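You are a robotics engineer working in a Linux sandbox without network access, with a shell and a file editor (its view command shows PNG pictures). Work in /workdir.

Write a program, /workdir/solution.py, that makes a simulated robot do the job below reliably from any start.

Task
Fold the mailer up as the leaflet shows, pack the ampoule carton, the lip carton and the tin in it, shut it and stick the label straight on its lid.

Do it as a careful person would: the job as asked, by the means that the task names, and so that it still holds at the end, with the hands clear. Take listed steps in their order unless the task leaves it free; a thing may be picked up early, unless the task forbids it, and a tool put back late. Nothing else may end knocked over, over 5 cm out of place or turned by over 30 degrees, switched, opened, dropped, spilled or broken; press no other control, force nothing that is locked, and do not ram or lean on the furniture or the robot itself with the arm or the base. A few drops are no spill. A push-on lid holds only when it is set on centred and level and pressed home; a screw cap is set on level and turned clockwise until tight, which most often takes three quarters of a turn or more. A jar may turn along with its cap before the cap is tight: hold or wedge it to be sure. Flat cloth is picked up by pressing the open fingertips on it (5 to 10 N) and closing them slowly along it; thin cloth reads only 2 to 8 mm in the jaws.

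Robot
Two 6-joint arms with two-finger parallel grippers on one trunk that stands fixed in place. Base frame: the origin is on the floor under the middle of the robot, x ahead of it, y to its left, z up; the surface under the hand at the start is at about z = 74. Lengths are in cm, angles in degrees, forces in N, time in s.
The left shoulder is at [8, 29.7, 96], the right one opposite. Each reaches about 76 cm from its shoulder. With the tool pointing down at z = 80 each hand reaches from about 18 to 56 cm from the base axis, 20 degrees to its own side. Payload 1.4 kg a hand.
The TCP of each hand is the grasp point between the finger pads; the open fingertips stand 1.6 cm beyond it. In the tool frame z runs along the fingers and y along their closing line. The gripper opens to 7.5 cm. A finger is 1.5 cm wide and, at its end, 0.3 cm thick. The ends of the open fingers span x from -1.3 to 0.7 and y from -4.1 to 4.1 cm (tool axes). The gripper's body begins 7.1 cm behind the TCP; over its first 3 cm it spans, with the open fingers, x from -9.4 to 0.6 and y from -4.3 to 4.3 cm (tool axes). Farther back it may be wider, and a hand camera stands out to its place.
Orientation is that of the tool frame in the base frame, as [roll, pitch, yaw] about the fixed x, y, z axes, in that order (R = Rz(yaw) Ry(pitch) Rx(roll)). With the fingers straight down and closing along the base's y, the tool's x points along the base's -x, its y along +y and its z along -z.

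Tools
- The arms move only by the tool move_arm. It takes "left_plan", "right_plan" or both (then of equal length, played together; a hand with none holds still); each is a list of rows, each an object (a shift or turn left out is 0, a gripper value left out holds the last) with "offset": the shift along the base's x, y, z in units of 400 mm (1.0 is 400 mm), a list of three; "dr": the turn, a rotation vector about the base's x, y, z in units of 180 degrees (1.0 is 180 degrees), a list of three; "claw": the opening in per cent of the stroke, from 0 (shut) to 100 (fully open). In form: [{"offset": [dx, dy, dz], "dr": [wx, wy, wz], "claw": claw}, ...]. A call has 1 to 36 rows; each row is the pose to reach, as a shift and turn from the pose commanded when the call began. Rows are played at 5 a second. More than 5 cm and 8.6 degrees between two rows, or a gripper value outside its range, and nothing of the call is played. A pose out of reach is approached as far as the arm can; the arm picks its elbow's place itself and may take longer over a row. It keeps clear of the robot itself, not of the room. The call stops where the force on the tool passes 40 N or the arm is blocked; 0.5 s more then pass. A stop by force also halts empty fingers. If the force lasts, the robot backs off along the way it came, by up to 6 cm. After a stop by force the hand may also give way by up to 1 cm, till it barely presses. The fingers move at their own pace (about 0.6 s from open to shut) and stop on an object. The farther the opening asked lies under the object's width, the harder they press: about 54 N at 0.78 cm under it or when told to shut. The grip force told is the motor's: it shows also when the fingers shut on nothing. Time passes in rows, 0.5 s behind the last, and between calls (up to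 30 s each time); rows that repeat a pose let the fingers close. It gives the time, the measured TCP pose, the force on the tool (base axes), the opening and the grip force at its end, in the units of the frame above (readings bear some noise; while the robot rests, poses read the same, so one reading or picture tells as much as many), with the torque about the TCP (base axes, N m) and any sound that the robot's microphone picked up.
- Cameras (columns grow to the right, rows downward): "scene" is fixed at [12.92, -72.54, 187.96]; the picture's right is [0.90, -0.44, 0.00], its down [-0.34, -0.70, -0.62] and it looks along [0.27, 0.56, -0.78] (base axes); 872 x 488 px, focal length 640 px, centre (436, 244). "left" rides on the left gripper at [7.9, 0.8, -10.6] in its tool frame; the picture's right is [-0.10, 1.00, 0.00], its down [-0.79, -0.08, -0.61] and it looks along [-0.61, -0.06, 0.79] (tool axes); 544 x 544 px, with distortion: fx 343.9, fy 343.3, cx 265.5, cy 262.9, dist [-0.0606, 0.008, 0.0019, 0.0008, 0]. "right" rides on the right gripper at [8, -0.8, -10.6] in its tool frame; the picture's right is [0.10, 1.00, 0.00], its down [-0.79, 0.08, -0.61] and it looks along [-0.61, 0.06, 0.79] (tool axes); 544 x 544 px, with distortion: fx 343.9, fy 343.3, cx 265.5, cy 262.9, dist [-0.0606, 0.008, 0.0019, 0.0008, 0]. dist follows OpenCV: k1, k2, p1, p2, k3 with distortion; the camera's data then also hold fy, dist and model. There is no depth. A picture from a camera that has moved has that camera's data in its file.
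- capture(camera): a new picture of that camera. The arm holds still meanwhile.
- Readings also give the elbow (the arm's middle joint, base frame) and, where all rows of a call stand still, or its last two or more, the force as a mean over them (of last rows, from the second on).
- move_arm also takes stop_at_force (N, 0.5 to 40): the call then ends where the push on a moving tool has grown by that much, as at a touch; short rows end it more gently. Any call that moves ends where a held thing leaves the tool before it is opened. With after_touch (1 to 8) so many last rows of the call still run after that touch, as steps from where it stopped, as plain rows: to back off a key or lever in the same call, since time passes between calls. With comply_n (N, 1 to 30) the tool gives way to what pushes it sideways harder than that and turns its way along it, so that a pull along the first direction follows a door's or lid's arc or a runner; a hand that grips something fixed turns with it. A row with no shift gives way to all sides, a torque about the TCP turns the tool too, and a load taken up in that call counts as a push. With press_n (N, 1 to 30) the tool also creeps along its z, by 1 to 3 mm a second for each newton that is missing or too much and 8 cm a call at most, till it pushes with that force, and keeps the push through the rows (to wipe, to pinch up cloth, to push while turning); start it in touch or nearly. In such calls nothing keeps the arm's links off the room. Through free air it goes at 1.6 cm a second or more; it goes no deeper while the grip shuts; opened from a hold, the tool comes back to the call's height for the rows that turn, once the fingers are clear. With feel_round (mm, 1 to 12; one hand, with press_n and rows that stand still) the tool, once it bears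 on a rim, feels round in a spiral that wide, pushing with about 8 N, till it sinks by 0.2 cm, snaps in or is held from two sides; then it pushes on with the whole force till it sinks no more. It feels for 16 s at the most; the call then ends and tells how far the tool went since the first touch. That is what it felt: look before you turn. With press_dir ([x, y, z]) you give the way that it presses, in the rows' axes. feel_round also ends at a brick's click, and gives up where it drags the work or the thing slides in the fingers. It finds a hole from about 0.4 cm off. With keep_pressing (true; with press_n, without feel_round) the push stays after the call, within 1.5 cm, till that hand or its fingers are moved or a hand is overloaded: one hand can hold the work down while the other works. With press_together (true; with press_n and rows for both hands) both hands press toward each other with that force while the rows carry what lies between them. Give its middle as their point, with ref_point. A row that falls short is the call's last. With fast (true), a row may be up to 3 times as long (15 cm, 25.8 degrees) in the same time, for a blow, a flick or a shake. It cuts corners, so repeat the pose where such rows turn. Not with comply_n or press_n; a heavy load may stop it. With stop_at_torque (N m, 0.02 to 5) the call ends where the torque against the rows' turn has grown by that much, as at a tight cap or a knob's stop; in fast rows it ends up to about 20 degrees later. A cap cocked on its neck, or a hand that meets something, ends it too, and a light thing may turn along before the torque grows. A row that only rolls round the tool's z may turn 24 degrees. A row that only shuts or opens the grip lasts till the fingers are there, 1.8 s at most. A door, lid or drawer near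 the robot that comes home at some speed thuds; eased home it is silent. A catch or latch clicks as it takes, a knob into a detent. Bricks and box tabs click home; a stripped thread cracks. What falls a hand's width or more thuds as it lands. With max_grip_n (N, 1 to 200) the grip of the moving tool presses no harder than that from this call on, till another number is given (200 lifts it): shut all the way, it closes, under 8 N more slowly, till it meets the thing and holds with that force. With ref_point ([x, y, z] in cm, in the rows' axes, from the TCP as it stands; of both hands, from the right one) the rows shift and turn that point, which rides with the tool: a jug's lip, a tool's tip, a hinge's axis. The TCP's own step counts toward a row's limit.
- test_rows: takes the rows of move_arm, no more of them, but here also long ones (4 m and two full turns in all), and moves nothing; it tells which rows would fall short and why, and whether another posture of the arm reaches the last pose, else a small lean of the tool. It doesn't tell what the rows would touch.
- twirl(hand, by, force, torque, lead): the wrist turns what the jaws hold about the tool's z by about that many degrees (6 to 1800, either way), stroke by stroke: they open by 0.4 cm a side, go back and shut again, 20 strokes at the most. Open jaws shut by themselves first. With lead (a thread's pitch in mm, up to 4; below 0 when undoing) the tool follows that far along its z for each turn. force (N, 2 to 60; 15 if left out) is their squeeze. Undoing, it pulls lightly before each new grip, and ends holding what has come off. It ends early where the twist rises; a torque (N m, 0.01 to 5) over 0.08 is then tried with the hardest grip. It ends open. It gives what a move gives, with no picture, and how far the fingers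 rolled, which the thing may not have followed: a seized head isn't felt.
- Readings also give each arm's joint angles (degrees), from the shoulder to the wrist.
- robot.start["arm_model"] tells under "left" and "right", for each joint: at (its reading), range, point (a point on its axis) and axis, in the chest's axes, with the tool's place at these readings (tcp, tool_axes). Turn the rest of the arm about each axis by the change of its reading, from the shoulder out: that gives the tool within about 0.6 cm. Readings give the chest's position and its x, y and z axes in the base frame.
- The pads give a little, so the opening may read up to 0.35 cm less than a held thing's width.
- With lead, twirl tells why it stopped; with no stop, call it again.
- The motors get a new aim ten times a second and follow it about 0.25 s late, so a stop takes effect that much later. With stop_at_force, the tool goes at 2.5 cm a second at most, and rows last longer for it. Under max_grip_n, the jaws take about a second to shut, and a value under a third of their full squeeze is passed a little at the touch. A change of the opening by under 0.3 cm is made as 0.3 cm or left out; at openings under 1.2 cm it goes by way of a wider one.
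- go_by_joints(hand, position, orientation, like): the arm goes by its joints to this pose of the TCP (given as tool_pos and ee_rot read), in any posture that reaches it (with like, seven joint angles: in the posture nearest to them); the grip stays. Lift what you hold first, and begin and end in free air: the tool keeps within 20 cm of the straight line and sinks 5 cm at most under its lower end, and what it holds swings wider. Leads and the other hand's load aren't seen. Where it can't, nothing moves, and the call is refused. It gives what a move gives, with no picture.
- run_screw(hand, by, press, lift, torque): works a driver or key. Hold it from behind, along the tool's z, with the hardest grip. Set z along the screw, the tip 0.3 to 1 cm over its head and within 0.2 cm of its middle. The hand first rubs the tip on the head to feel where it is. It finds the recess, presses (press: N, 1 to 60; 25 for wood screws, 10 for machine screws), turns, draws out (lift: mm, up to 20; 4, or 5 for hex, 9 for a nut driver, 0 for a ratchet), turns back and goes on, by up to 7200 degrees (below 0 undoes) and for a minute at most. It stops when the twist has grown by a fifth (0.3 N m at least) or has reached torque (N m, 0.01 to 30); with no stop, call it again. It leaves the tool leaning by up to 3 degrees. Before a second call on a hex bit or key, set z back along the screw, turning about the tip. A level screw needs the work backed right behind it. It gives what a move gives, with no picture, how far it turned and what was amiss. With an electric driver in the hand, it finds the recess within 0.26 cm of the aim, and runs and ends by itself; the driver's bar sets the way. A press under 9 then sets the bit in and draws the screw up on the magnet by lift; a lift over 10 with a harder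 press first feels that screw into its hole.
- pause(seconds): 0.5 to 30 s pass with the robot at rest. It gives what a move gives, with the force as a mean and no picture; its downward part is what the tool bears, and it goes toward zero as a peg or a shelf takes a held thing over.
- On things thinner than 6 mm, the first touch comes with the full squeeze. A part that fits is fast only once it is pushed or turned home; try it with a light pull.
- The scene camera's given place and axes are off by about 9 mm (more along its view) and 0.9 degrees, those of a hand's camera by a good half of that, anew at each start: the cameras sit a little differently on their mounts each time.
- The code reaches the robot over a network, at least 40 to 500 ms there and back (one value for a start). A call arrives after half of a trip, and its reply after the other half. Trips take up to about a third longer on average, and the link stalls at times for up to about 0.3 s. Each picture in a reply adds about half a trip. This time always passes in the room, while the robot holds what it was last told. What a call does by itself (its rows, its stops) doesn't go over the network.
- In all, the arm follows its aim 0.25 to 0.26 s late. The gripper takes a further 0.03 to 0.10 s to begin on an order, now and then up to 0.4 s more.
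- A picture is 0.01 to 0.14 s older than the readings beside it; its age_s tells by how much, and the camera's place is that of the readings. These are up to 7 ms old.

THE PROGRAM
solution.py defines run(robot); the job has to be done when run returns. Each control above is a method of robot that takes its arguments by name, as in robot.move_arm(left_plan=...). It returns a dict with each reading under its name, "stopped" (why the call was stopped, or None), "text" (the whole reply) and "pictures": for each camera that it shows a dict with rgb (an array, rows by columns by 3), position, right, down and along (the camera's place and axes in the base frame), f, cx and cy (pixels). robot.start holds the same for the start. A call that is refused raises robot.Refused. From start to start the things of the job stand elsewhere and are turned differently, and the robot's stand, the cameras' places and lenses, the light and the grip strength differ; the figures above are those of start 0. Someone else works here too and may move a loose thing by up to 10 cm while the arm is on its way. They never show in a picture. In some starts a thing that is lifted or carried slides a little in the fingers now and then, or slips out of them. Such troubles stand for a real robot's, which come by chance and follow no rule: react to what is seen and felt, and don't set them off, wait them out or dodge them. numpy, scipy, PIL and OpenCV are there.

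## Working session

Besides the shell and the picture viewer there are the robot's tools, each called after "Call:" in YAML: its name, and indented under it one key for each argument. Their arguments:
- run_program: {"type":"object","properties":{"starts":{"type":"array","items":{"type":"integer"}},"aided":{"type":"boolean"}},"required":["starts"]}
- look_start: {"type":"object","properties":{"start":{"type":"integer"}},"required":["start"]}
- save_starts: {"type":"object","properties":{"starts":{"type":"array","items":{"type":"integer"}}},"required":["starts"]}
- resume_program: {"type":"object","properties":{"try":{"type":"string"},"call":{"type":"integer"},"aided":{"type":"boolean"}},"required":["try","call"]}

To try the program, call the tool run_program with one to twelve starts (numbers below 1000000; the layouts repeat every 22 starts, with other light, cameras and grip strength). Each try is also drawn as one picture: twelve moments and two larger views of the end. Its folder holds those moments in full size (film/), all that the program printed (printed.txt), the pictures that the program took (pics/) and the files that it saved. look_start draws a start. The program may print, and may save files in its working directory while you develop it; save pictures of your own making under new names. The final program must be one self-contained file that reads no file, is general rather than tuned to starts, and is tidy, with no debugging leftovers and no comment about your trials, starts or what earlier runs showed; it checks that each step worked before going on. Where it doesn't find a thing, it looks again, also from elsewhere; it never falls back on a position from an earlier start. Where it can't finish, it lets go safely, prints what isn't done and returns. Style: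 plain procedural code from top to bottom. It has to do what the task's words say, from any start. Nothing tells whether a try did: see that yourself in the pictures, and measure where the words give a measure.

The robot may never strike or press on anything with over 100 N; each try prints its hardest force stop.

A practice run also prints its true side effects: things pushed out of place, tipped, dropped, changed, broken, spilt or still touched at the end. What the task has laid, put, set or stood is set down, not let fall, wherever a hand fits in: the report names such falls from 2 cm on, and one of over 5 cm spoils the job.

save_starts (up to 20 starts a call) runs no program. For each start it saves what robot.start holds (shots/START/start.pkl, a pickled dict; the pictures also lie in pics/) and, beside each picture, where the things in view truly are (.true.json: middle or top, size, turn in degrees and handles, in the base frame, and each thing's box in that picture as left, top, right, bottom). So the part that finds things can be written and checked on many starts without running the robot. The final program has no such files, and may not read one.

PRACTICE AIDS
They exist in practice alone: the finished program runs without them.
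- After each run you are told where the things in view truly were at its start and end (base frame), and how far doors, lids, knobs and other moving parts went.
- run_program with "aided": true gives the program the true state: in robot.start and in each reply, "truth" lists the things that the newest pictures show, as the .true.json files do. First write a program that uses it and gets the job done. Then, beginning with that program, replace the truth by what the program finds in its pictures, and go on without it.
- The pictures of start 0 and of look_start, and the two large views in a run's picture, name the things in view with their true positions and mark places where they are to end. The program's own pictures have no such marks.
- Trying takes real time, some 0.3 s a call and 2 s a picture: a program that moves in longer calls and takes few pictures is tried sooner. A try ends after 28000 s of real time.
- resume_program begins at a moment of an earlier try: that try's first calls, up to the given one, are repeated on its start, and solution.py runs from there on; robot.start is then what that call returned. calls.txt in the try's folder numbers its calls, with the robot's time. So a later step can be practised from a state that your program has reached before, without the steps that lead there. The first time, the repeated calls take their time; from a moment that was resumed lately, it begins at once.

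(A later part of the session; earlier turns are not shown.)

```bash
cd /workdir; cat src/40_fold.py src/42_slide.py
```

```text
# ---------------------------------------------------------------- laying the blank straight

BEST_X = 38.5
# Inner corners of the blank that face each other, with room for a fingertip of the left and of the right hand.
CORNER_PAIRS = np.array([np.multiply(pair, (side, 1, 1))[::order] for side, order in product((1, -1), (1, -1)) for pair in (
    [(15.7, -6.25, 0), (-15.7, 6.25, 0)], [(9.35, 23.45, 0), (-15.7, -6.25, 0)], [(9.35, 23.45, 0), (0, -12, 0)])])


def cramped(pose, room, us, vs):
    return max(room - room_at(placed(pose, [*product(us, vs, [0])])).min(), 0)


def far_off(pose, hand, place, most):
    return max(length((at(hand, (*place, 0), TOOL_DOWN, pose=pose).p - shoulder(hand))[:2]) - most, 0)


def too_near(pose, least, us, v):
    """By how much these places lie too near the robot's body."""
    return max(least - placed(pose, [(u, v, 0) for u in us])[:, 0].min(), 0)


def wrung(pose, hand, place, R):
    """By how much a hand that works in this posture comes too near its joints' limits, or stretches its arm."""
    q = joints_of(hand, [at(hand, place, R, pose=pose)], S.error[hand])
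    return max(12 - limit_margin(q), 0) ** 2 / 7 + 0.25 * max(50 - q[0, 2], 0)


def nearer_hand(pose):
    return 'right' if pose[1] < 0 else 'left'


def askew(pose):
    return 0.5 * abs(pose[0] - BEST_X) + 0.15 * abs(pose[1]) + 0.15 * abs(pose[2] + 90)


# Costs for a pose of the mailer that leaves too little room for a piece of work, or puts it out of reach.

def unfit_for_front_wall(pose):
    """The blank lies either with room for a finger before the wall, or with the wall over the table's edge."""
    x, hand = max(S.edge + (8.5 if S.edge >= 29.5 else 15.2), BEST_X), nearer_hand(pose)
    return (3 * max(abs(pose[0] - x) - 0.3, 0) + 2 * max(BEST_X - 0.5 - pose[0], 0) + 0.7 * max(abs(wrap(pose[2] + 90)) - 1, 0)
            + far_off(pose, OTHER[hand], (4, 4), 49) + far_off(pose, hand, (0, -8), 45) + 2 * max(2 - blank_room(pose), 0))


def unfit_for_front_ears(pose):
    return 3 * too_near(pose, 31, (-EAR_U, EAR_U), -6) + 2 * cramped(pose, 2, (-16, 16, 22), (-11, -6))


def unfit_for_back_ears(pose):
    return (3 * cramped(pose, 3, (-17, 18, 24), (5, 12))
            + sum(2 * far_off(pose, hand, (16, 8.5), 50) + 2 * far_off(pose, hand, (4, 4), 53) for hand in HANDS))


def unfit_for_left_wall(pose):
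    return (3 * cramped(pose, 5, [-FLAP_U], (-3, 0, 3)) + 3 * far_off(pose, 'right', (EAR_U, 10.5), 46.5)
            + 2 * far_off(pose, 'left', (3, 0), 52) + 3 * too_near(pose, 36.5, (-26, -FLOOR_U), 0)
            + wrung(pose, 'left', (9, ROLL_V, 7), tool(63, ROLL_TILT)))


def unfit_for_right_wall(pose):
    return (3 * cramped(pose, 4, (26, 31, 36), (-5, 0, 5, 9)) + 2 * far_off(pose, 'left', (3, 0), 47)
            + 2 * far_off(pose, 'right', (FLOOR_U, 3), 50) + 3 * too_near(pose, 36.5, (-FLOOR_U, 26), 0)
            + wrung(pose, 'right', (9, ROLL_V, 7), tool(63, ROLL_TILT)))


def unfit_for_lid(pose):
    postures = [(hand, (19, 8.5, 15.5), tool(60, spin=90)) for hand in HANDS]
    postures += [('right', (6, 9, 27), tool(52, spin=90)), ('left', (2, 5.5, 22), about(X, -8) @ tool(35, spin=90))]
    return (0.8 * max(35 - abs(S.places['label'][1] - pose[1]), 0) + 3 * too_near(pose, 36.5, (-FLOOR_U, FLOOR_U), 0)
            + sum(wrung(pose, *posture) for posture in postures))


def blank_room(pose):
    return room_at(placed(pose, BLANK_OUTLINE)).min()


def next_pose(goal):
    """Where the next drag should take the blank: nearer to the goal, clear of the other things, on the table."""
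    turn = wrap(goal[2] - S.mailer[2])
    goal = np.r_[goal[:2], S.mailer[2] + turn]
    rooms = [blank_room(pose) for pose in np.linspace(S.mailer, goal, 6)]
    if abs(turn) <= 15 or abs(turn) <= 50 and min(rooms) > min(rooms[0], rooms[-1], 2.5) - 1:
        return goal
    turn /= max(np.ceil(abs(turn) / 48), 2)

    def cost(pose):
        total = 0.2 * length(pose[:2] - goal[:2]) + 0.2 * awkwardness(drag_tracks(CORNER_PAIRS, pose)).min()
        for passed in [*np.linspace(S.mailer, pose, 5)[1:], pose + (0, 0, 0.35 * turn)]:
            nearest = placed(passed, BLANK_OUTLINE)[:, 0].min()
            total += 0.5 * max(5.5 - blank_room(passed), 0) ** 2 + max(S.edge - 9 - nearest, 0) + max(11 - nearest, 0)
        return total
    shifts = np.arange(-12.5, 12.6, 1.25)
    return min((np.array([goal[0] + dx, goal[1] + dy, S.mailer[2] + turn]) for dx, dy in product(shifts, shifts)), key=cost)


def drag_tracks(pairs, target):
    """The ways of these pairs of corners over the table, by step, pair and hand."""
    return np.array([placed(pose, pairs) for pose in np.linspace(S.mailer, target, 6)])


def awkwardness(tracks):
    reach = np.maximum(length(tracks[..., :2] - [(37, 14), (37, -14)]) - 5, 0) ** 2 / 10
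    off_table = np.maximum(max(S.edge + 2.5, 23.5) - tracks[..., 0], 0)
    blocked = np.maximum(4 - room_at(tracks.reshape(-1, 3)), 0).reshape(reach.shape)
    blocked = blocked + np.maximum(17 - length(tracks[..., :2] - S.places['feeder'][:2]), 0)
    crossed = np.maximum(12 - (tracks[..., 0, 1] - tracks[..., 1, 1]), 0)
    return (reach + 9 * off_table + 3 * blocked).max(0).sum(1) + 3 * crossed.max(0)


def drag_ways(hand, pair, target, lean, forward, yaw):
    """A shut finger comes down beside the blank, slides into its corner and takes that along, pushing toward the other hand."""
    R, k = tool(lean, forward, yaw), HANDS.index(hand)
    tracks, mirrored = drag_tracks(pair, target), about(Z, -90) * (OUTWARD[hand], 1, 0)
    first, last = (placed(pose, pair[k] + 1.1 * np.sign(pair[k])) for pose in (S.mailer, target))
    ahead, across = np.gradient(tracks[:, k], axis=0) @ mirrored, (tracks[:, 1 - k] - tracks[:, k]) @ mirrored
    squeezes = 4.5 * across / length(across)[:, None] - 4 * Z
    pushes = squeezes + 2 * ahead / np.maximum(length(ahead), 0.15)[:, None]
    steps = [(first, 9, 0 * Z), (first, 1.5, 0 * Z), (first, 0, 0 * Z), (first, 0, -4 * Z), (tracks[0, k], 0, squeezes[0]),
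             *((p, 0, push) for p, push in zip(tracks[:, k], pushes)), (tracks[-1, k], 0, squeezes[-1]), (last, 0.2, 0 * Z), (last, 1, 0 * Z)]
    return [at(hand, (0, 0, dip(R) + z), R, push=push, pose=(*p[:2], -90)) for p, z, push in steps]


def plan_drag(pair, target):
    """The trouble of a drag, where it aims and the hands' postures. It aims a little too far, for the fingers' play in the corners."""
    target = target + (target - S.mailer) / max(length(placed(target, pair) - placed(S.mailer, pair)).mean(), 0.5)
    postures, cloud, other, cost = {}, obstacles(), None, 0
    for hand in HANDS:
        postures[hand], least = least_trouble(hand, lambda **posture: drag_ways(hand, pair, target, **posture), cloud, other,
                                              lean=(5, 12, -3, 20), forward=(5, 12, -3, 20, -10, 28), yaw=(0, 20, 40, 70, -35))
        other, cost = swept(hand, drag_ways(hand, pair, target, **postures[hand])), cost + least
    return cost, target, postures


def drag(target):
    """The hands take the flat blank between two of its inner corners and slide it toward the target. Tells the pose it should have now."""
    pairs = CORNER_PAIRS[(CORNER_PAIRS[..., 0] != 0).all(1) | (edge_height('front wall') < 0.8)]
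    drags = [(pair, S.mailer + share * (target - S.mailer), 25 * (1 - share)) for pair, share in product(pairs, (1, 0.6))]
    pair, wanted, _ = cheapest(drags, lambda drag: awkwardness(drag_tracks(drag[0][None], drag[1]))[0] + drag[2],
                               lambda drag: 2 * max(plan_drag(*drag[:2])[0] - 7, 0), 6)[0]
    cost, target, postures = plan_drag(pair, wanted)
    if cost >= 1000:
        raise Failed('the hands find no way to move the blank')
    arrive({hand: drag_ways(hand, pair, target, **postures[hand])[0] for hand in HANDS})
    for hand in HANDS:
        look(hand)
    plans = {hand: drag_ways(hand, pair, target, **postures[hand]) for hand in HANDS}
    together({hand: ways[:2] for hand, ways in plans.items()}, 3, settle=0)
    together({hand: ways[2:4] for hand, ways in plans.items()}, 0.6, settle=0)
    if move({hand: ways[4:] for hand, ways in plans.items()}, 1.0, settle=0):
        S.mailer = target
    together({hand: [shifted(S.aim[hand], 9 * Z)] for hand in HANDS}, 3, settle=0)
    return wanted


def lay_straight():
    poses = [np.array([x, y, -90]) for x, y in product(np.arange(36, 50, 0.5), np.arange(-22, 22, 1.0))]
    goal = min(poses, key=lambda pose: unfit_for_front_wall(pose) + 0.3 * (unfit_for_back_ears(pose) + unfit_for_left_wall(pose) + askew(pose)))
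    shortfall = np.zeros(3)
    for tries in range(9):
        if unfit_for_front_wall(S.mailer) < unfit_for_front_wall(goal) + 2.5 + 0.5 * tries:
            return
        target = drag(next_pose(goal) + shortfall) - shortfall
        if not find_mailer([picture(hand) for hand in HANDS]) and not find_mailer(look_from(LOOKOUTS[1:2])):
            raise Failed('the blank was lost from sight')
        shortfall[:2] = np.clip(shortfall + 0.7 * (target - S.mailer), -2.2, 2.2)[:2]
    raise Failed('the blank could not be laid straight')


# ---------------------------------------------------------------- creasing flaps that lie on the table

def hold_down(hand, places, avoid, sweeps=(), push=(0, 0, -21), tight=False):
    """Presses the mailer on the table with the shut fingers, out of the way of the other hand's waypoints.

    Where that is tight, only the hand's pressing pose is kept out of their way, but by a wider berth.
    """
    def make(place, lean, forward, turn):
        R = tool(lean, forward, *turn)
        return [at(hand, (*place, z + CARD + dip(R)), R, push=share * np.array(push)) for z, share in ((9, 0), (1.8, 0), (-0.1, 0), (-0.1, 1))]
    chosen = choose(hand, lambda **choice: make(**choice)[3 * tight:], obstacles(sweeps=sweeps), swept(OTHER[hand], avoid, 1.5 * tight),
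                    place=places, lean=(20, 30, 10, 40, 48), forward=(10, 0, 20, -10, -20),
                    turn=((0, 0), (0, 45), (0, 90), (0, 20), (-25, 0), (25, 0), (25, 90), (-50, 0)))
    arrive({hand: make(**chosen)[0], OTHER[hand]: avoid[0]})
    look(hand)
    ways = make(**chosen)
    stroke(hand, ways[:2], cm=3, settle=0)
    stroke(hand, ways[2:], cm=0.7)


def let_go(hand):
    here = S.aim[hand]
    stroke(hand, [shifted(here, 0.3 * Z), shifted(here, 8.5 * Z)], cm=2.5, settle=0)


# The height of an edge that a finger can get under.
RAISED = 1.5
# A flap that lies on the table: a point of its hinge, the way it runs from there and how far.
Flap = namedtuple('Flap', 'hinge runs span')


def round_hinge(flap, angle, radius, behind=0.45, lowest=0.5):
    """The place just behind the flap's outer face at this angle and distance from its hinge."""
    c, s = cos_sin(angle)
    place = flap.hinge + flap.runs * (radius * c + behind * s)
    return place + Z * max(CARD / 2 + radius * s - behind * c, lowest)


def leaning(flap, R, lean):
    return about(np.cross(flap.runs, Z), -lean) @ R


def pry_ways(hand, flap, R, floor=0.0, edge=0.0):
    """The upright finger meets the table beside the flap, pushes on its edge and lifts it by friction."""
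    def beside(out, z, inward=0, down=0):
        return at(hand, flap.hinge + flap.runs * (flap.span + 0.3 + out) + z * Z, R, push=-inward * flap.runs - down * Z)
    lift = []
    for angle in np.linspace(0, 48, 4):
        c, s = cos_sin(angle)
        lift.append(at(hand, flap.hinge + flap.runs * (0.3 + edge + flap.span * c) + Z * (floor + 0.3 + flap.span * s), R,
                       push=-7.5 * (c * flap.runs + 0.3 * s * Z)))
    return SimpleNamespace(over=[beside(1.3, 9), beside(1.3, 3)], touch=[beside(1.3, dip(R)), beside(1.3, dip(R) - 0.1, down=6)],
                           push=[beside(1.3, floor, 2, 4), beside(0, floor, 10, 4), beside(0, floor, 7.5, 3)], lift=lift,
                           leave=[beside(0.5, 0.75 * flap.span + 0.5), beside(1.8, 0.6 * flap.span)])


def joined(parts):
    return [way for ways in vars(parts).values() for way in ways]


def pry(hand, flap, R):
    ways = pry_ways(hand, flap, R)
    stroke(hand, ways.over[1:] + ways.touch, cm=0.8)
    floor = tip_on_mailer(hand)[2]
    stroke(hand, pry_ways(hand, flap, R, floor).push, cm=0.6)
    edge = np.clip((tip_on_mailer(hand) - flap.hinge) @ flap.runs - flap.span - 0.3, -0.8, 0.8)
    ways = pry_ways(hand, flap, R, floor, edge)
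    stroke(hand, ways.lift, cm=1.6, settle=0)
    stroke(hand, ways.leave + ways.over[1:], cm=2)


def plan_pry(hand, name, flap, postures, other=None):
    return choose(hand, lambda R: joined(pry_ways(hand, flap, R)), obstacles(without=[name]), other, R=postures)['R']


def pry_up(hand, name, flap, postures, hold_places, then=(), sweeps=()):
    """Lifts a flap's edge off the table while the other hand holds the blank down, clear also of the waypoints that follow."""
    R = plan_pry(hand, name, flap, postures)
    hold_down(OTHER[hand], hold_places, [*joined(pry_ways(hand, flap, R)), *then], sweeps)
    stroke(hand, pry_ways(hand, flap, R).over, cm=3)
    look(hand, spread=STILL)
    for _ in range(5):
        if edge_height(name) < RAISED:
            pry(hand, flap, R)
            look(hand, {name: (S.folds[name], 16)})
    if edge_height(name) < RAISED:
        raise Failed(f'the {name} did not come off the table')


def scoop_ways(hand, flap, R, leans):
    """The leaning finger gets under the raised edge and carries the flap round its hinge until it lies flat."""
    def way(angle, distance, push=(0, 0, 0)):
        tilted = leaning(flap, R, np.interp(angle, (0, 70), leans))
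        return at(hand, round_hinge(flap, angle, distance, lowest=dip(tilted) + 0.15), tilted, push=push)
    span, radius = flap.span, 3.5
    return SimpleNamespace(
        enter=[way(30, span + 3), way(0, span + 1.5), way(0, span - 0.6), way(20, span - 0.9), way(40, span - 1.4)],
        carry=[way(angle, radius) for angle in np.linspace(60, 172, 8)] + [way(175, radius, -4 * Z)],
        leave=[way(150, radius), way(120, radius), way(95, radius + 0.5), way(72, span + 0.5), way(62, span + 4)])


# From this angle on the shut fingers can get under the front wall.
PRIED = 26
# Ways to pry up the front wall: the push, and the hand's lean, yaw and forward tilt at first, in between and for the lift.
ROCKING = (8.5, (-3, 14, 8), (28, 14, 8), (28, -4, 20))
WIDE_ROCKING = (9, (-3, 24, 3), (30, 24, 3), (30, -4, 20))
RUBBING = (11, (0, 0, 2), (8, 0, 2), (8, 0, 2))


def front_wall_pry_ways(hand, u, manner=ROCKING, floor=0.0, edge=0.0):
    """The pad of one open finger meets the wall's edge. Rocked on its corner, the finger becomes a ramp under that edge."""
    def way(radius, z, inward, down, posture, gap=6):
        lean, yaw, forward = posture
        R = about(Z, -yaw) @ about(X, forward) @ tool(lean, spin=90)
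        place = (u + 0.55 * (1 - cos_sin(lean)[0]), -FLOOR_V - radius, z + 0.5 * abs(R[2, 0]))
        return at(hand, place, R, gap, inward * Y - down * Z, finger=-Y)
    push, first, rocked, ramp = manner
    lift = [way(edge + WALL * c - 0.1, floor - 0.7 + WALL * s, push * (1 - 0.45 * s), -2 * s, ramp, 6 - 3 * s)
            for c, s in map(cos_sin, range(14, 71, 14))]
    return SimpleNamespace(
        over=[way(8.2, 9, 0, 0, rocked), way(8.2, 3, 0, 0, rocked), way(8.2, 1.2, 0, 0, first)], touch=[way(8.2, 0.1, 0, 0, first), way(8.2, 0, 0, 6, first)],
        push=[way(8.2, floor, 2, 4, first), way(6.9, floor, push + 1, 4, first), way(6.9, floor, push, 4, first)],
        rock=[way(WALL + edge, floor, push, 3, posture) for posture in (rocked, ramp)],
        under=[way(8.2, 0.9, 0, 0, ramp), way(6.9, 0.8, 2, 0, ramp)], lift=lift,
        leave=[way(5, 7, 0, 0, ramp, 3.2), way(8.2, 9, 0, 0, rocked)])


def pry_front_wall(hand, u, manner):
    ways = front_wall_pry_ways(hand, u, manner)
    raised = S.folds['front wall'] > 14
    if raised:
        stroke(hand, ways.over[:2] + ways.under, cm=1.8)
    else:
        stroke(hand, ways.over, cm=3, settle=0)
        stroke(hand, ways.touch, cm=0.7)
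        floor = tip_on_mailer(hand)[2] - ways.touch[1].p[2] + TABLE
        stroke(hand, front_wall_pry_ways(hand, u, manner, floor).push, cm=0.6)
        edge = np.clip((S.aim[hand].p - as_true(hand, reading(hand)).p) @ about(Z, S.mailer[2])[:, 1], -0.8, 0.8)
        ways = front_wall_pry_ways(hand, u, manner, floor, edge)
        stroke(hand, ways.rock, settle=0)
    stroke(hand, ways.lift[:2], settle=0)
    if raised or felt(hand) @ ways.lift[1].push > 2 * length(ways.lift[1].push):
        stroke(hand, ways.lift[2:], settle=0)
    stroke(hand, ways.leave, cm=2)


def front_wall_fold_ways(hand, u, lean, forward):
    """The shut fingers carry the raised wall over until it nearly lies on the floor, so that it springs back to upright."""
    def way(angle, radius=5.0, force=0.0):
        c, s = cos_sin(angle)
        place = round_hinge(Flap(np.array([u, -FLOOR_V, 0]), -Y, WALL), angle, radius)
        return at(hand, place, tool(lean, np.interp(radius, (5, 8), (28, forward)), spin=90), push=force * (s * Y + c * Z))
    return SimpleNamespace(enter=[way(50, 12), way(20, 8.5), way(15, 6.5), way(40, 5.8, 3)],
                           carry=[way(angle, force=angle / 20) for angle in (60, 80, 100, 120, 140, 158, 171)] + [way(171, force=13)],
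                           leave=[way(171, force=6), way(150, force=4), way(120, force=2), way(95), way(80), way(70, 8), way(70, 11)])


def fold_front_wall():
    """The nearer hand works beside the wall's notch, and the other holds the floor down near its own end."""
    parts = S.unsure = ['front wall', 'left front ear', 'right front ear']
    if S.folds['front wall'] < PRIED:
        lay_straight()
    hand = nearer_hand(S.mailer)
    u = min((-2.4, -3.5, -4.8), key=lambda u: abs(at(hand, (u, 0, 0), TOOL_DOWN).p[1] + OUTWARD[hand]))
    chosen = choose(hand, lambda **choice: joined(front_wall_fold_ways(hand, **choice)), obstacles(without=parts), None,
                    u=(2.1 if u > -3 else -3.6,), lean=(28, 20), forward=(18, 10, 3))
    path = [way for manner in (ROCKING, WIDE_ROCKING) for way in joined(front_wall_pry_ways(hand, u, manner))]
    hold_down(OTHER[hand], [(side - u, 3.0) for side in (5, 4, 3) if 7 < side - u < 9.5], path + joined(front_wall_fold_ways(hand, **chosen)),
              [{'front wall': angle} for angle in (75, 130, 165)], (0, -4, -22), tight=True)
    look(hand)
    for manner in (ROCKING, WIDE_ROCKING, RUBBING, ROCKING, RUBBING):
        if S.folds['front wall'] < PRIED and abs(wrap(S.mailer[2] + 90)) < 15:
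            pry_front_wall(hand, u, manner)
            look(hand, {'front wall': (S.folds['front wall'], 15, 33)})
    if S.folds['front wall'] < PRIED:
        raise Failed('the front wall did not come off the table')
    ways = front_wall_fold_ways(hand, **chosen)
    stroke(hand, ways.enter[:2], cm=2.5, settle=0)
    stroke(hand, ways.enter[2:] + ways.carry, settle=4)
    stroke(hand, ways.leave, cm=1.6)
    look(hand, {'front wall': (60, 88), 'left front ear': (-38,), 'right front ear': (-38,)})
    let_go(OTHER[hand])


# ---------------------------------------------------------------- holding and sliding the mailer by its walls

def side_of(hand):
    return [f'{hand} {name}' for name in ('outer wall', 'wall top', 'inner wall', 'front ear', 'back ear')]


def pinch(hand, name, force=200):
    grip(hand, 0, force, wait=0.2)
    if reading(hand).gap < 0.1:
        raise Failed(f'the {hand} hand missed the {name}')


def release(hand, gap=3, back=7):
    stroke(hand, [shifted(S.aim[hand], 0)], settle=0)
    grip(hand, gap)
    stroke(hand, [shifted(S.aim[hand], back * Z)], cm=2.5, settle=0)


def hold_front_wall(hand, avoid):
    """Takes the front wall from above, sets it a little short of upright and presses it on the table."""
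    def make(u, lean):
        R = about(X, 4) @ tool(lean, spin=90)
        return [at(hand, (u, -FLOOR_V - 0.25, z), R, gap, (0, 0, -down))
                for z, gap, down in ((10, 4, 0), (7, 4, 0), (4.5, 3, 0), (4.5, 0, 0), (4.5, 0, 14))]
    chosen = choose(hand, make, obstacles(without=['front wall']), swept(OTHER[hand], avoid), u=(3.5, 5, 6.2), lean=(15, 25, 35))
    arrive({hand: make(**chosen)[0], OTHER[hand]: avoid[0]})
    look(hand)
    ways = make(**chosen)
    stroke(hand, ways[:3], cm=2.5)
    pinch(hand, 'front wall')
    stroke(hand, ways[4:])


def hold_side_wall(hand, avoid):
    """Pinches a finished side wall from above and presses it on the table."""
    def make(forward, v):
        return [at(hand, (FLOOR_U - 0.35, v, z), tool(0, forward), gap, (0, 0, -down))
                for z, gap, down in ((10.5, 3.4, 0), (7.5, 3.4, 0), (2.8, 3.4, 0), (2.8, 0, 0), (2.8, 0, 10))]
    chosen = choose(hand, make, obstacles(without=side_of(hand)), swept(OTHER[hand], avoid), forward=(28, 24, 20, 34, 15), v=(-0.5, -2))
    arrive({hand: make(**chosen)[0], OTHER[hand]: avoid[0]})
    look(hand)
    ways = make(**chosen)
    stroke(hand, ways[:3], cm=2)
    pinch(hand, 'side wall')
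    stroke(hand, ways[4:])


def moved(way, pose, target):
    """A waypoint that has gone along with the mailer from one pose to another."""
    turn = about(Z, target[2] - pose[2])
    return Way(placed(target, np.zeros(3)) + turn @ (way.p - placed(pose, np.zeros(3))), turn @ way.R, turn @ way.push, way.gap)


def slide_box(target):
    """Slides the mailer toward the target pose by a wall that stands."""
    hand = 'left' if target[1] + S.mailer[1] > 0 or S.latched == {'left'} else 'right'
    (hold_side_wall if hand in S.latched else hold_front_wall)(hand, [parked(OTHER[hand], S.aim[OTHER[hand]].gap)])
    held, target = S.aim[hand]._replace(push=-2 * Z), np.r_[target[:2], S.mailer[2] + np.clip(wrap(target[2] - S.mailer[2]), -30, 30)]
    stroke(hand, [held, moved(held, S.mailer, target)])
    S.mailer = target
    release(hand)
    look(hand)


def make_room(unfit, *later, strokes=()):
    """Unless it lies well enough, slides the mailer to where it suits the next work and, if that can be, the later work.

    Each of the strokes of the next work is a hand and the lists of waypoints that it may choose from.
    """
    frames, cloud, first = panel_frames(S.folds), obstacles(without=NAMES[1:]), S.mailer
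    outline = np.vstack([along_outline(panel.outline, 3) @ frames[name][0][:, :2].T + frames[name][1] for name, panel in PANELS.items()])
    poses = np.array([*product(np.arange(BEST_X - 2, BEST_X + 6), np.arange(-21, 25, 1.5), (-110, -100, -90, -80, -70))])

    def rough(pose):
        overlap = max(1.5 - room_at(placed(pose, outline)).min(), 0)
        return (unfit(pose) + overlap * (2 + 2 * overlap) + 0.5 * max(abs(wrap(pose[2] + 90)) - 20, 0)
                + 4 * too_near(pose, S.edge + (0 if 'right' in S.latched else 2), (-FLOOR_U, FLOOR_U), -FLOOR_V))

    def hampered(pose):
        return sum(min(trouble(hand, [moved(way, first, pose) for way in ways], cloud, None) for ways in options) for hand, options in strokes)
    for bearable in (3, 6):
        cost = rough(S.mailer) + hampered(S.mailer)
        if cost > bearable:
            best = cheapest(poses, lambda pose: rough(pose) + min(0.4 * sum(other(pose) for other in later), 4) + askew(pose), hampered, 150)[0]
            if cost > rough(best) + hampered(best) + bearable:
                slide_box(best)
```

```bash
cd /workdir; cat dev/all.py dev/mk; sed -n 1,200p dev/aid.py
```

```text
_run = run
def run(robot):
    global STAGES
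    if RESUME:
        _begin = globals()['set_up']
        def resumed(robot):
            _begin(robot)
            STAGES[0] = (*STAGES[0][:2], False, 8)
        globals()['set_up'] = resumed
    STAGES = [(*s[:3], min(s[3], FAILS)) for s in STAGES]
    try: _run(robot); log('END', S.reply['time_s'], angles(S.reply), {k: (T[k]['centre'], T[k]['yaw']) for k in (*GOODS, 'label') if k in T})
    except Stop: log('STOPPED')
FAILS = 3
#!/usr/bin/env python3
"""mk TEST [-r cp.pkl] [-d starts...] [-u]: builds solution.py from src + dev aids, and dry-runs it"""
import sys,glob,base64,subprocess,os
os.chdir('/workdir'); a=sys.argv[1:]
parts=sorted(glob.glob('src/*.py'))+['dev/aid.py']+[a[0]]
s=''.join(open(p).read() for p in parts)
if '-r' in a:
    import pickle,re
    cps={}
    for f in a[a.index('-r')+1:]:
        if not f.endswith('.pkl'): break
        name=f.split('/')[-1][3:-4]; t=float(re.search('== '+name+' t=([0-9.]+)',open(os.path.dirname(f)+'/log.txt').read())[1])
        cps[t]=base64.b64encode(open(f,'rb').read()); print(f.split('/')[-2],name,t)
    s+='RESUME = %r\n'%cps
s+='''if DRY:
    run(Dry(int(sys.argv[1]))); builtins.print('dry ok', S.reply['time_s'], 's', S.robot.n, 'calls', len(S.robot.looks), 'looks')
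'''
open('solution.py','w').write(s); compile(s,'solution.py','exec')
if '-d' in a:
    for k in a[a.index('-d')+1:]:
        if not k.isdigit(): break
        r=subprocess.run(['python3','solution.py',k]+(['-v'] if '-v' in a else []),capture_output=True,text=True)
        print('--- start',k); print('\n'.join(l for l in r.stdout.split('\n') if l and ' cap ' not in l and 'CHECKP' not in l)+r.stderr[-1200:])


# ================================================================ development aids
import builtins, pickle, json, base64, sys, time
np.set_printoptions(precision=2, suppress=True, linewidth=200)
T = {}; QS = []
DRY = __name__ == '__main__'
def log(*a):
    if DRY: builtins.print(*a)
    else:
        with open('log.txt', 'a') as f: builtins.print(*a, file=f)
def note(r):
    for t in r.get('truth') or []: T[t['name']] = t
def short(n): return ''.join(w[0] if w not in ('wing', 'top') else w[0].upper() for w in n.split())
def angles(r):
    d = {t['name'].replace('mailer ', ''): t for t in r.get('truth') or []}
    m = d.get('mailer')
    return (f"{m['centre'][0]},{m['centre'][1]},{m['yaw']:.0f} t{m.get('tilt')} " if m else '') + ' '.join(short(n) + ':%.0f' % t['now'] for n, t in sorted(d.items()) if 'now' in t and abs(t['now']) > 1.5)
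class Spy:
    def __init__(self, robot): self.r = robot; self.start = robot.start; self.n = 0; self.Refused = robot.Refused; self.looks = []
    def move_arm(self, **kw):
        r = self.r.move_arm(**kw); self.n += 1; note(r)
        extra = [l for l in r['text'].split('\n') if l and not l.startswith(('left_', 'right_', 'left joints allow', 'right joints allow', 'time_s', 'chest', 'truth', 'stops so'))]
        if extra or r['stopped']: log('   TEXT', (r['stopped'] or '')[:170], [e[:150] for e in extra if not e.startswith('stopped')], r['left_ft_force'], r['right_ft_force'])
        return r
    def capture(self, camera):
        r = self.r.capture(camera=camera); self.n += 1; note(r)
        if VERBOSE: log(f'#{self.n + BASE} cap {camera[0]}', angles(r))
        self.looks.append(dict(call=self.n + BASE, camera=camera, truth=dict(T), fresh=[t['name'] for t in r.get('truth') or []], state=state(('room', 'clutter')), reply={k: v for k, v in S.reply.items() if k not in ('pictures', 'truth')}))
        if not DRY: pickle.dump(self.looks, open('looks.pkl', 'wb'))
        return r
    def __getattr__(self, k): return getattr(self.r, k)
def state(skip=()): return pickle.loads(pickle.dumps({k: (v if k not in ('aim', 'sent') else {h: tuple(w) for h, w in v.items()}) for k, v in vars(S).items() if k not in ('robot', 'reply', 'views', 'held', 'taken_along', *skip)} | {'held': {h: tuple(w) for h, w in S.held.items()}}))
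def checkpoint(name):
    log(f'== {name} t={S.reply["time_s"]}')
    if not DRY: pickle.dump((S.robot.n + BASE, state(), T), open(f'cp_{name}.pkl', 'wb'))
def why(arm, cloud, other):
    c = arm.centres[:arm.real]; d, i = cloud.query(c); d = d - arm.radii; r, b = np.unravel_index(d.argmin(), d.shape)
    loc = (cloud.data[i[r, b]] - placed(S.mailer, np.zeros(3))) @ about(Z, S.mailer[2])
    out = 'cloud %.1f ball %d row %d/%d at %s' % (d.min(), b, r, arm.real, loc.round(0))
    out += ' table %.1f' % (c[..., 2] - TABLE - arm.radii)[:, :len(ARM_BALLS)].min()
    out += ' beam %.1f' % (np.hypot(np.maximum(arm.centres[:, 5:, 0] - BEAM[0], 0), np.maximum(arm.centres[:, 5:, 2] - BEAM[1], 0)) - arm.radii[5:]).min()
    if other is not None: out += ' arm %.1f' % min((length(arm.centres[:, :, None] - o[None, None]) - arm.radii[:, None] - other.radii).min() for o in other.centres)
    return out
_move, _choose = move, choose
def move(plans, *a, **k):
    ok = _move(plans, *a, **k)
    f = sys._getframe(1); names = []
    while f and len(names) < 2:
        if f.f_code.co_name not in ('stroke', 'grip', 'together'): names.append(f'{f.f_code.co_name}:{f.f_lineno}')
        f = f.f_back
    if VERBOSE and not DRY and (VERBOSE > 1 or not names[0].startswith(('travel', 'let_go')) or not ok):
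        B = about(Z, S.mailer[2])
        for h, w in list(plans.items())[:1 if names[0].startswith(('lead_round', 'pinch_fold')) else 2]:
            f1 = lambda v: ' '.join('%.1f' % x for x in v)
            log(f'#{S.robot.n + BASE} {names[0].split(":")[0]} {h[0]} tip {f1(tip_on_mailer(h))} err {f1((as_true(h, reading(h)).p - w[-1].p) @ B * (OUTWARD[h], 1, 1))} F {" ".join("%.0f" % x for x in np.array(S.reply[h + "_ft_force"]) @ B * (OUTWARD[h], 1, 1))} g{S.reply[h + "_finger_gap"]} |', angles(S.reply))
    return ok
def choose(hand, make, cloud, other, **choices):
    t = time.time(); c = _choose(hand, make, cloud, other, **choices); ways = make(**c); arm = swept(hand, ways)
    cost = trouble(hand, ways, cloud, other)
    if cost > 3 or (DRY and '-v' in sys.argv):
        log('  choose', sys._getframe(1).f_code.co_name, hand[0], {k: (v if np.ndim(v) < 2 else [i for i, x in enumerate(choices[k]) if x is v][0]) for k, v in c.items()},
            'cost %.1f margin %.0f q3 %.0f strain %.0f room %.1f (%.1fs)' % (cost, limit_margin(arm.q), arm.q[:, 2].min(), arm.strain, room_for(arm, cloud, other).min(), time.time() - t), why(arm, cloud, other) if room_for(arm, cloud, other).min() < 1 else '')
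    return c
_stroke = stroke
def stroke(hand, ways, *a, **k):
    if sys._getframe(1).f_code.co_name == 'travel':
        arm = swept(hand, [S.aim[hand]._replace(push=np.zeros(3)), *ways]); room = room_for(arm, obstacles(), standing(OTHER[hand])).min()
        if room < 1: log('  TRAVEL', hand, sys._getframe(2).f_code.co_name, 'room %.1f margin %.0f' % (room, limit_margin(arm.q)), why(arm, obstacles(), standing(OTHER[hand])))
    return _stroke(hand, ways, *a, **k)
def pose_of(t): return np.array([t['centre'][0], t['centre'][1], t['yaw']])
def true_folds(): return {**({'front wall': 0} if DRY else {}), **{n[7:].replace('lid wing', 'wing'): t['now'] for n, t in T.items() if 'now' in t and n.startswith('mailer ')}}
_learn = learn
def learn(fit):
    ok = _learn(fit); tf = true_folds(); st = dict(zip(NAMES[1:], fit.state[9:]))
    line = '   fit %s %s sh %.2f st %.2f n%d cam %.1f %.1f' % (fit.view.hand[0], 'ok' if ok else 'BAD', fit.share, fit.stray, len(fit.view.edges), length(fit.state[:3]), length(fit.state[3:6]))
    line += ' M %.1f %.1f %.0f' % tuple(fit.state[6:9])
    if 'mailer' in T: d = fit.state[6:9] - pose_of(T['mailer']); line += ' (d %.1f %.1f %.1f)' % (d[0], d[1], wrap(d[2]))
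    line += ''.join(' %s:%.0f%s' % (short(n), st[n], '/%.0f' % tf[n] if n in tf else '') for n in st if n in fit.guessed or abs(st[n] - tf.get(n, st[n])) > 12)
    if VERBOSE or not ok: log(line)
    return ok
_sighting, _find_label, _in_hand, _plan_taking, _plan_laying, _taking = sighting, find_label, label_in_hand, plan_taking, plan_laying, label_taking_ways
def sighting(views, name):
    r = _sighting(views, name); t = T.get(name)
    log('   sight', name, len(views), r, (pose_of(t), t['centre'][2]) if t else '', 'in %.1f' % inside_by(name, r[0]) if r else ''); return r
def find_label(views):
    r = _find_label(views); log('   label', r, S.places.get('label'), pose_of(T['label']) if 'label' in T else ''); return r
def label_in_hand(view, hold):
    r = _in_hand(view, hold); log('   in hand', hold, r and np.array(r), T.get('label')); return r
def plan_taking(*a):
    r = _plan_taking(*a); hand = r[0]; ways = taking_ways(hand, *a, *r[1:])
    log('  plan', a[0], r, 'take %.1f' % trouble(hand, ways, obstacles(without=['clutter']), None), 'lay', np.array(_plan_laying(hand, a[0], r[1]))); return r
_drag, _make_room = drag, make_room
def drag(target):
    log('  drag', S.mailer, '->', target, 'room', np.array([blank_room(p) for p in np.linspace(S.mailer, target, 5)])); return _drag(target)
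_plan_drag = plan_drag
def plan_drag(pair, target):
    t = time.process_time(); r = _plan_drag(pair, target); log('    plan', pair[:, :2].ravel(), target, '%.1f' % r[0], [list(p.values()) for p in r[2].values()], '%.0f s' % (time.process_time() - t)); return r
def make_room(unfit, *later, strokes=()):
    t = time.process_time(); m = S.mailer; _make_room(unfit, *later, strokes=strokes)
    if strokes: log('  room', unfit.__name__, m, '->', S.mailer, 'unfit %.1f (%.0f s)' % (unfit(S.mailer), time.process_time() - t))
class Dry:
    Refused = RuntimeError
    def __init__(self, start):
        self.start = pickle.load(open(f'/workdir/shots/{start}/start.pkl', 'rb')); self.time = 0; self.pics = 0
        self.start['truth'] = sum((json.load(open(f'/workdir/shots/{start}/pics/000_{c}.true.json'))['things'] for c in ('scene', 'left', 'right')), [])
        self.s = {k: v for k, v in self.start.items() if k != 'truth'}; self.s['text'] = ''
    def move_arm(self, **kw):
        for h in HANDS:
            for r in kw.get(h + '_plan', [])[-1:]:
                self.s[h + '_tool_pos'] = np.array(self.s[h + '_tool_pos']) + 40 * np.array(r['offset'])
                self.s[h + '_ee_rot'] = Rotation.from_matrix(turned(180 * np.array(r['dr'])) @ Rotation.from_euler('xyz', self.s[h + '_ee_rot'], degrees=True).as_matrix()).as_euler('xyz', degrees=True)
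                self.s[h + '_finger_gap'] = r['claw'] * 0.075; n = len(kw[h + '_plan'])
        self.s['time_s'] = round(self.s['time_s'] + 0.8 + 0.2 * n, 1)
        return dict(self.s)
    def capture(self, camera): return dict(self.s)
def begin(robot):
    global BASE
    _set_up(robot); S.robot = Spy(robot); note(robot.start); S.done = []
    if RESUME:
        BASE, st, t = pickle.loads(base64.b64decode(RESUME[min(RESUME, key=lambda t: abs(t - robot.start['time_s']))])); T.update(t)
        for k, v in st.items(): setattr(S, k, v if k not in ('aim', 'sent') else {h: Way(*w) for h, w in v.items()})
        S.held = {h: Hold(*w) if len(w) == 4 else w for h, w in S.held.items()}; S.views = []
        if not DRY: note(robot.start)
        else:
            for h, w in S.sent.items(): robot.s.update({h + '_tool_pos': w.p - FINGERTIP * w.R[:, 2], h + '_ee_rot': Rotation.from_matrix(w.R).as_euler('xyz', degrees=True)})
_set_up, set_up = set_up, begin
def print(*a):
    log('PRINT', *a)
    if not DRY: builtins.print(*a)
    else:
        if 'straight in its' in a[0]: return
        import traceback; traceback.print_exc(limit=-6) if sys.exc_info()[0] else None; raise SystemExit
def tracked(f):
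    def g(*a, **k):
        name = '_'.join([f.__name__] + [x for x in a if isinstance(x, str)]).replace(' ', '_')
        if DRY and ('-v' in sys.argv or 'slide' in name or 'front_ear_right' in name): log('>', name, S.mailer, a if 'slide' in name else '')
        if not DRY and sys._getframe(1).f_code.co_name.endswith('_next'): checkpoint('%03d_%s' % (S.robot.n + BASE, name))
        if name == STOP: raise Stop
        return f(*a, **k)
    return g
class Stop(Exception): pass
STOP = None
for n in 'fold_front_wall fold_front_ear lift_side_flap fold_back_ear build_left_wall build_right_wall slide_box take_good lay_good fold_lid_flaps shut_lid take_label lay_label press_label lay_straight'.split(): globals()[n] = tracked(globals()[n])
if DRY:
    def look(hand, guesses=None, spread=None):
        S.robot.looks.append(0); S.folds.update({n: a[0 if n in LID_PARTS else -1] for n, a in (guesses or {}).items()}); return SimpleNamespace(colours={'white': 0}) if S.label_laid else 'look'
    def picture(hand): S.robot.looks.append(0)
    def find_mailer(views, unsure=()): return True
    def tip_on_mailer(hand): return (S.aim[hand].p - placed(S.mailer, np.zeros(3))) @ about(Z, S.mailer[2]) * (OUTWARD[hand], 1, 1)
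    def true_up(hand): pass
    def lost_good(hand): return False
    def pinch(hand, name, force=200): grip(hand, 0, force)
    _seat = seating_way
    def seating_way(hand, gap, down=0, lean=0):
        S.clicks += down > 20; return _seat(hand, gap, down, lean)
    def sighting(views, name): return (np.array([*placed(S.mailer, (0, STACK_V, 0))[:2], S.mailer[2]]), 1) if views == ['look'] else (pose_of(T[name]) + (0, 0, 90 * (name[0] == 'a')), TRAY_FLOOR)
    def find_label(views): return not S.held
    def find_feeder(view): return False
    def label_in_hand(view, hold): return hold
    def patches(*a): return []
    _grip, _pf = grip, pinch_fold
    def grip(hand, gap, force=200, wait=0):
        _grip(hand, gap, force, wait)
        if force == 22: S.reply[hand + '_finger_gap'] = 5
    def pinch_fold(hand, ways, pressed=0):
        _pf(hand, ways, pressed); S.reply[hand + '_finger_gap'] = 0.5
    def survey():
        look_from(LOOKOUTS); S.views = []
        if hasattr(S, 'room'): return
        S.mailer = pose_of(T['mailer']); S.mailer[2] = wrap(S.mailer[2] + 90) - 90; L = S.places['label'] = pose_of(T['label']); S.places['feeder'] = np.r_[placed(L, (0, 4.3, 0))[:2], L[2]]; S.edge = L[0] - 24
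        tray = pose_of(T['goods tray']) if 'goods tray' in T else np.array([T['tin']['centre'][0] + 2.5, T['tin']['centre'][1], T['tin']['yaw']])
        cl = np.zeros(TABLE_CELLS.shape[:2], np.uint8)
        for pose, size in ((tray, (13.5, 30.5)), (S.places['feeder'], (12.5, 15)), (np.array([S.edge + 70, S.mailer[1], -90]), (36, 38))):
            cl |= (abs((TABLE_CELLS - placed(pose, np.zeros(3))) @ about(Z, pose[2]))[..., :2] < np.array(size) / 2).all(-1)
        S.clutter = TABLE_CELLS[cl > 0]; S.room = cv2.distanceTransform(1 - cl, cv2.DIST_L2, 5) - cv2.distanceTransform(cl, cv2.DIST_L2, 5) - 0.5 + cl
BASE, VERBOSE, RESUME = 0, 1, None
```

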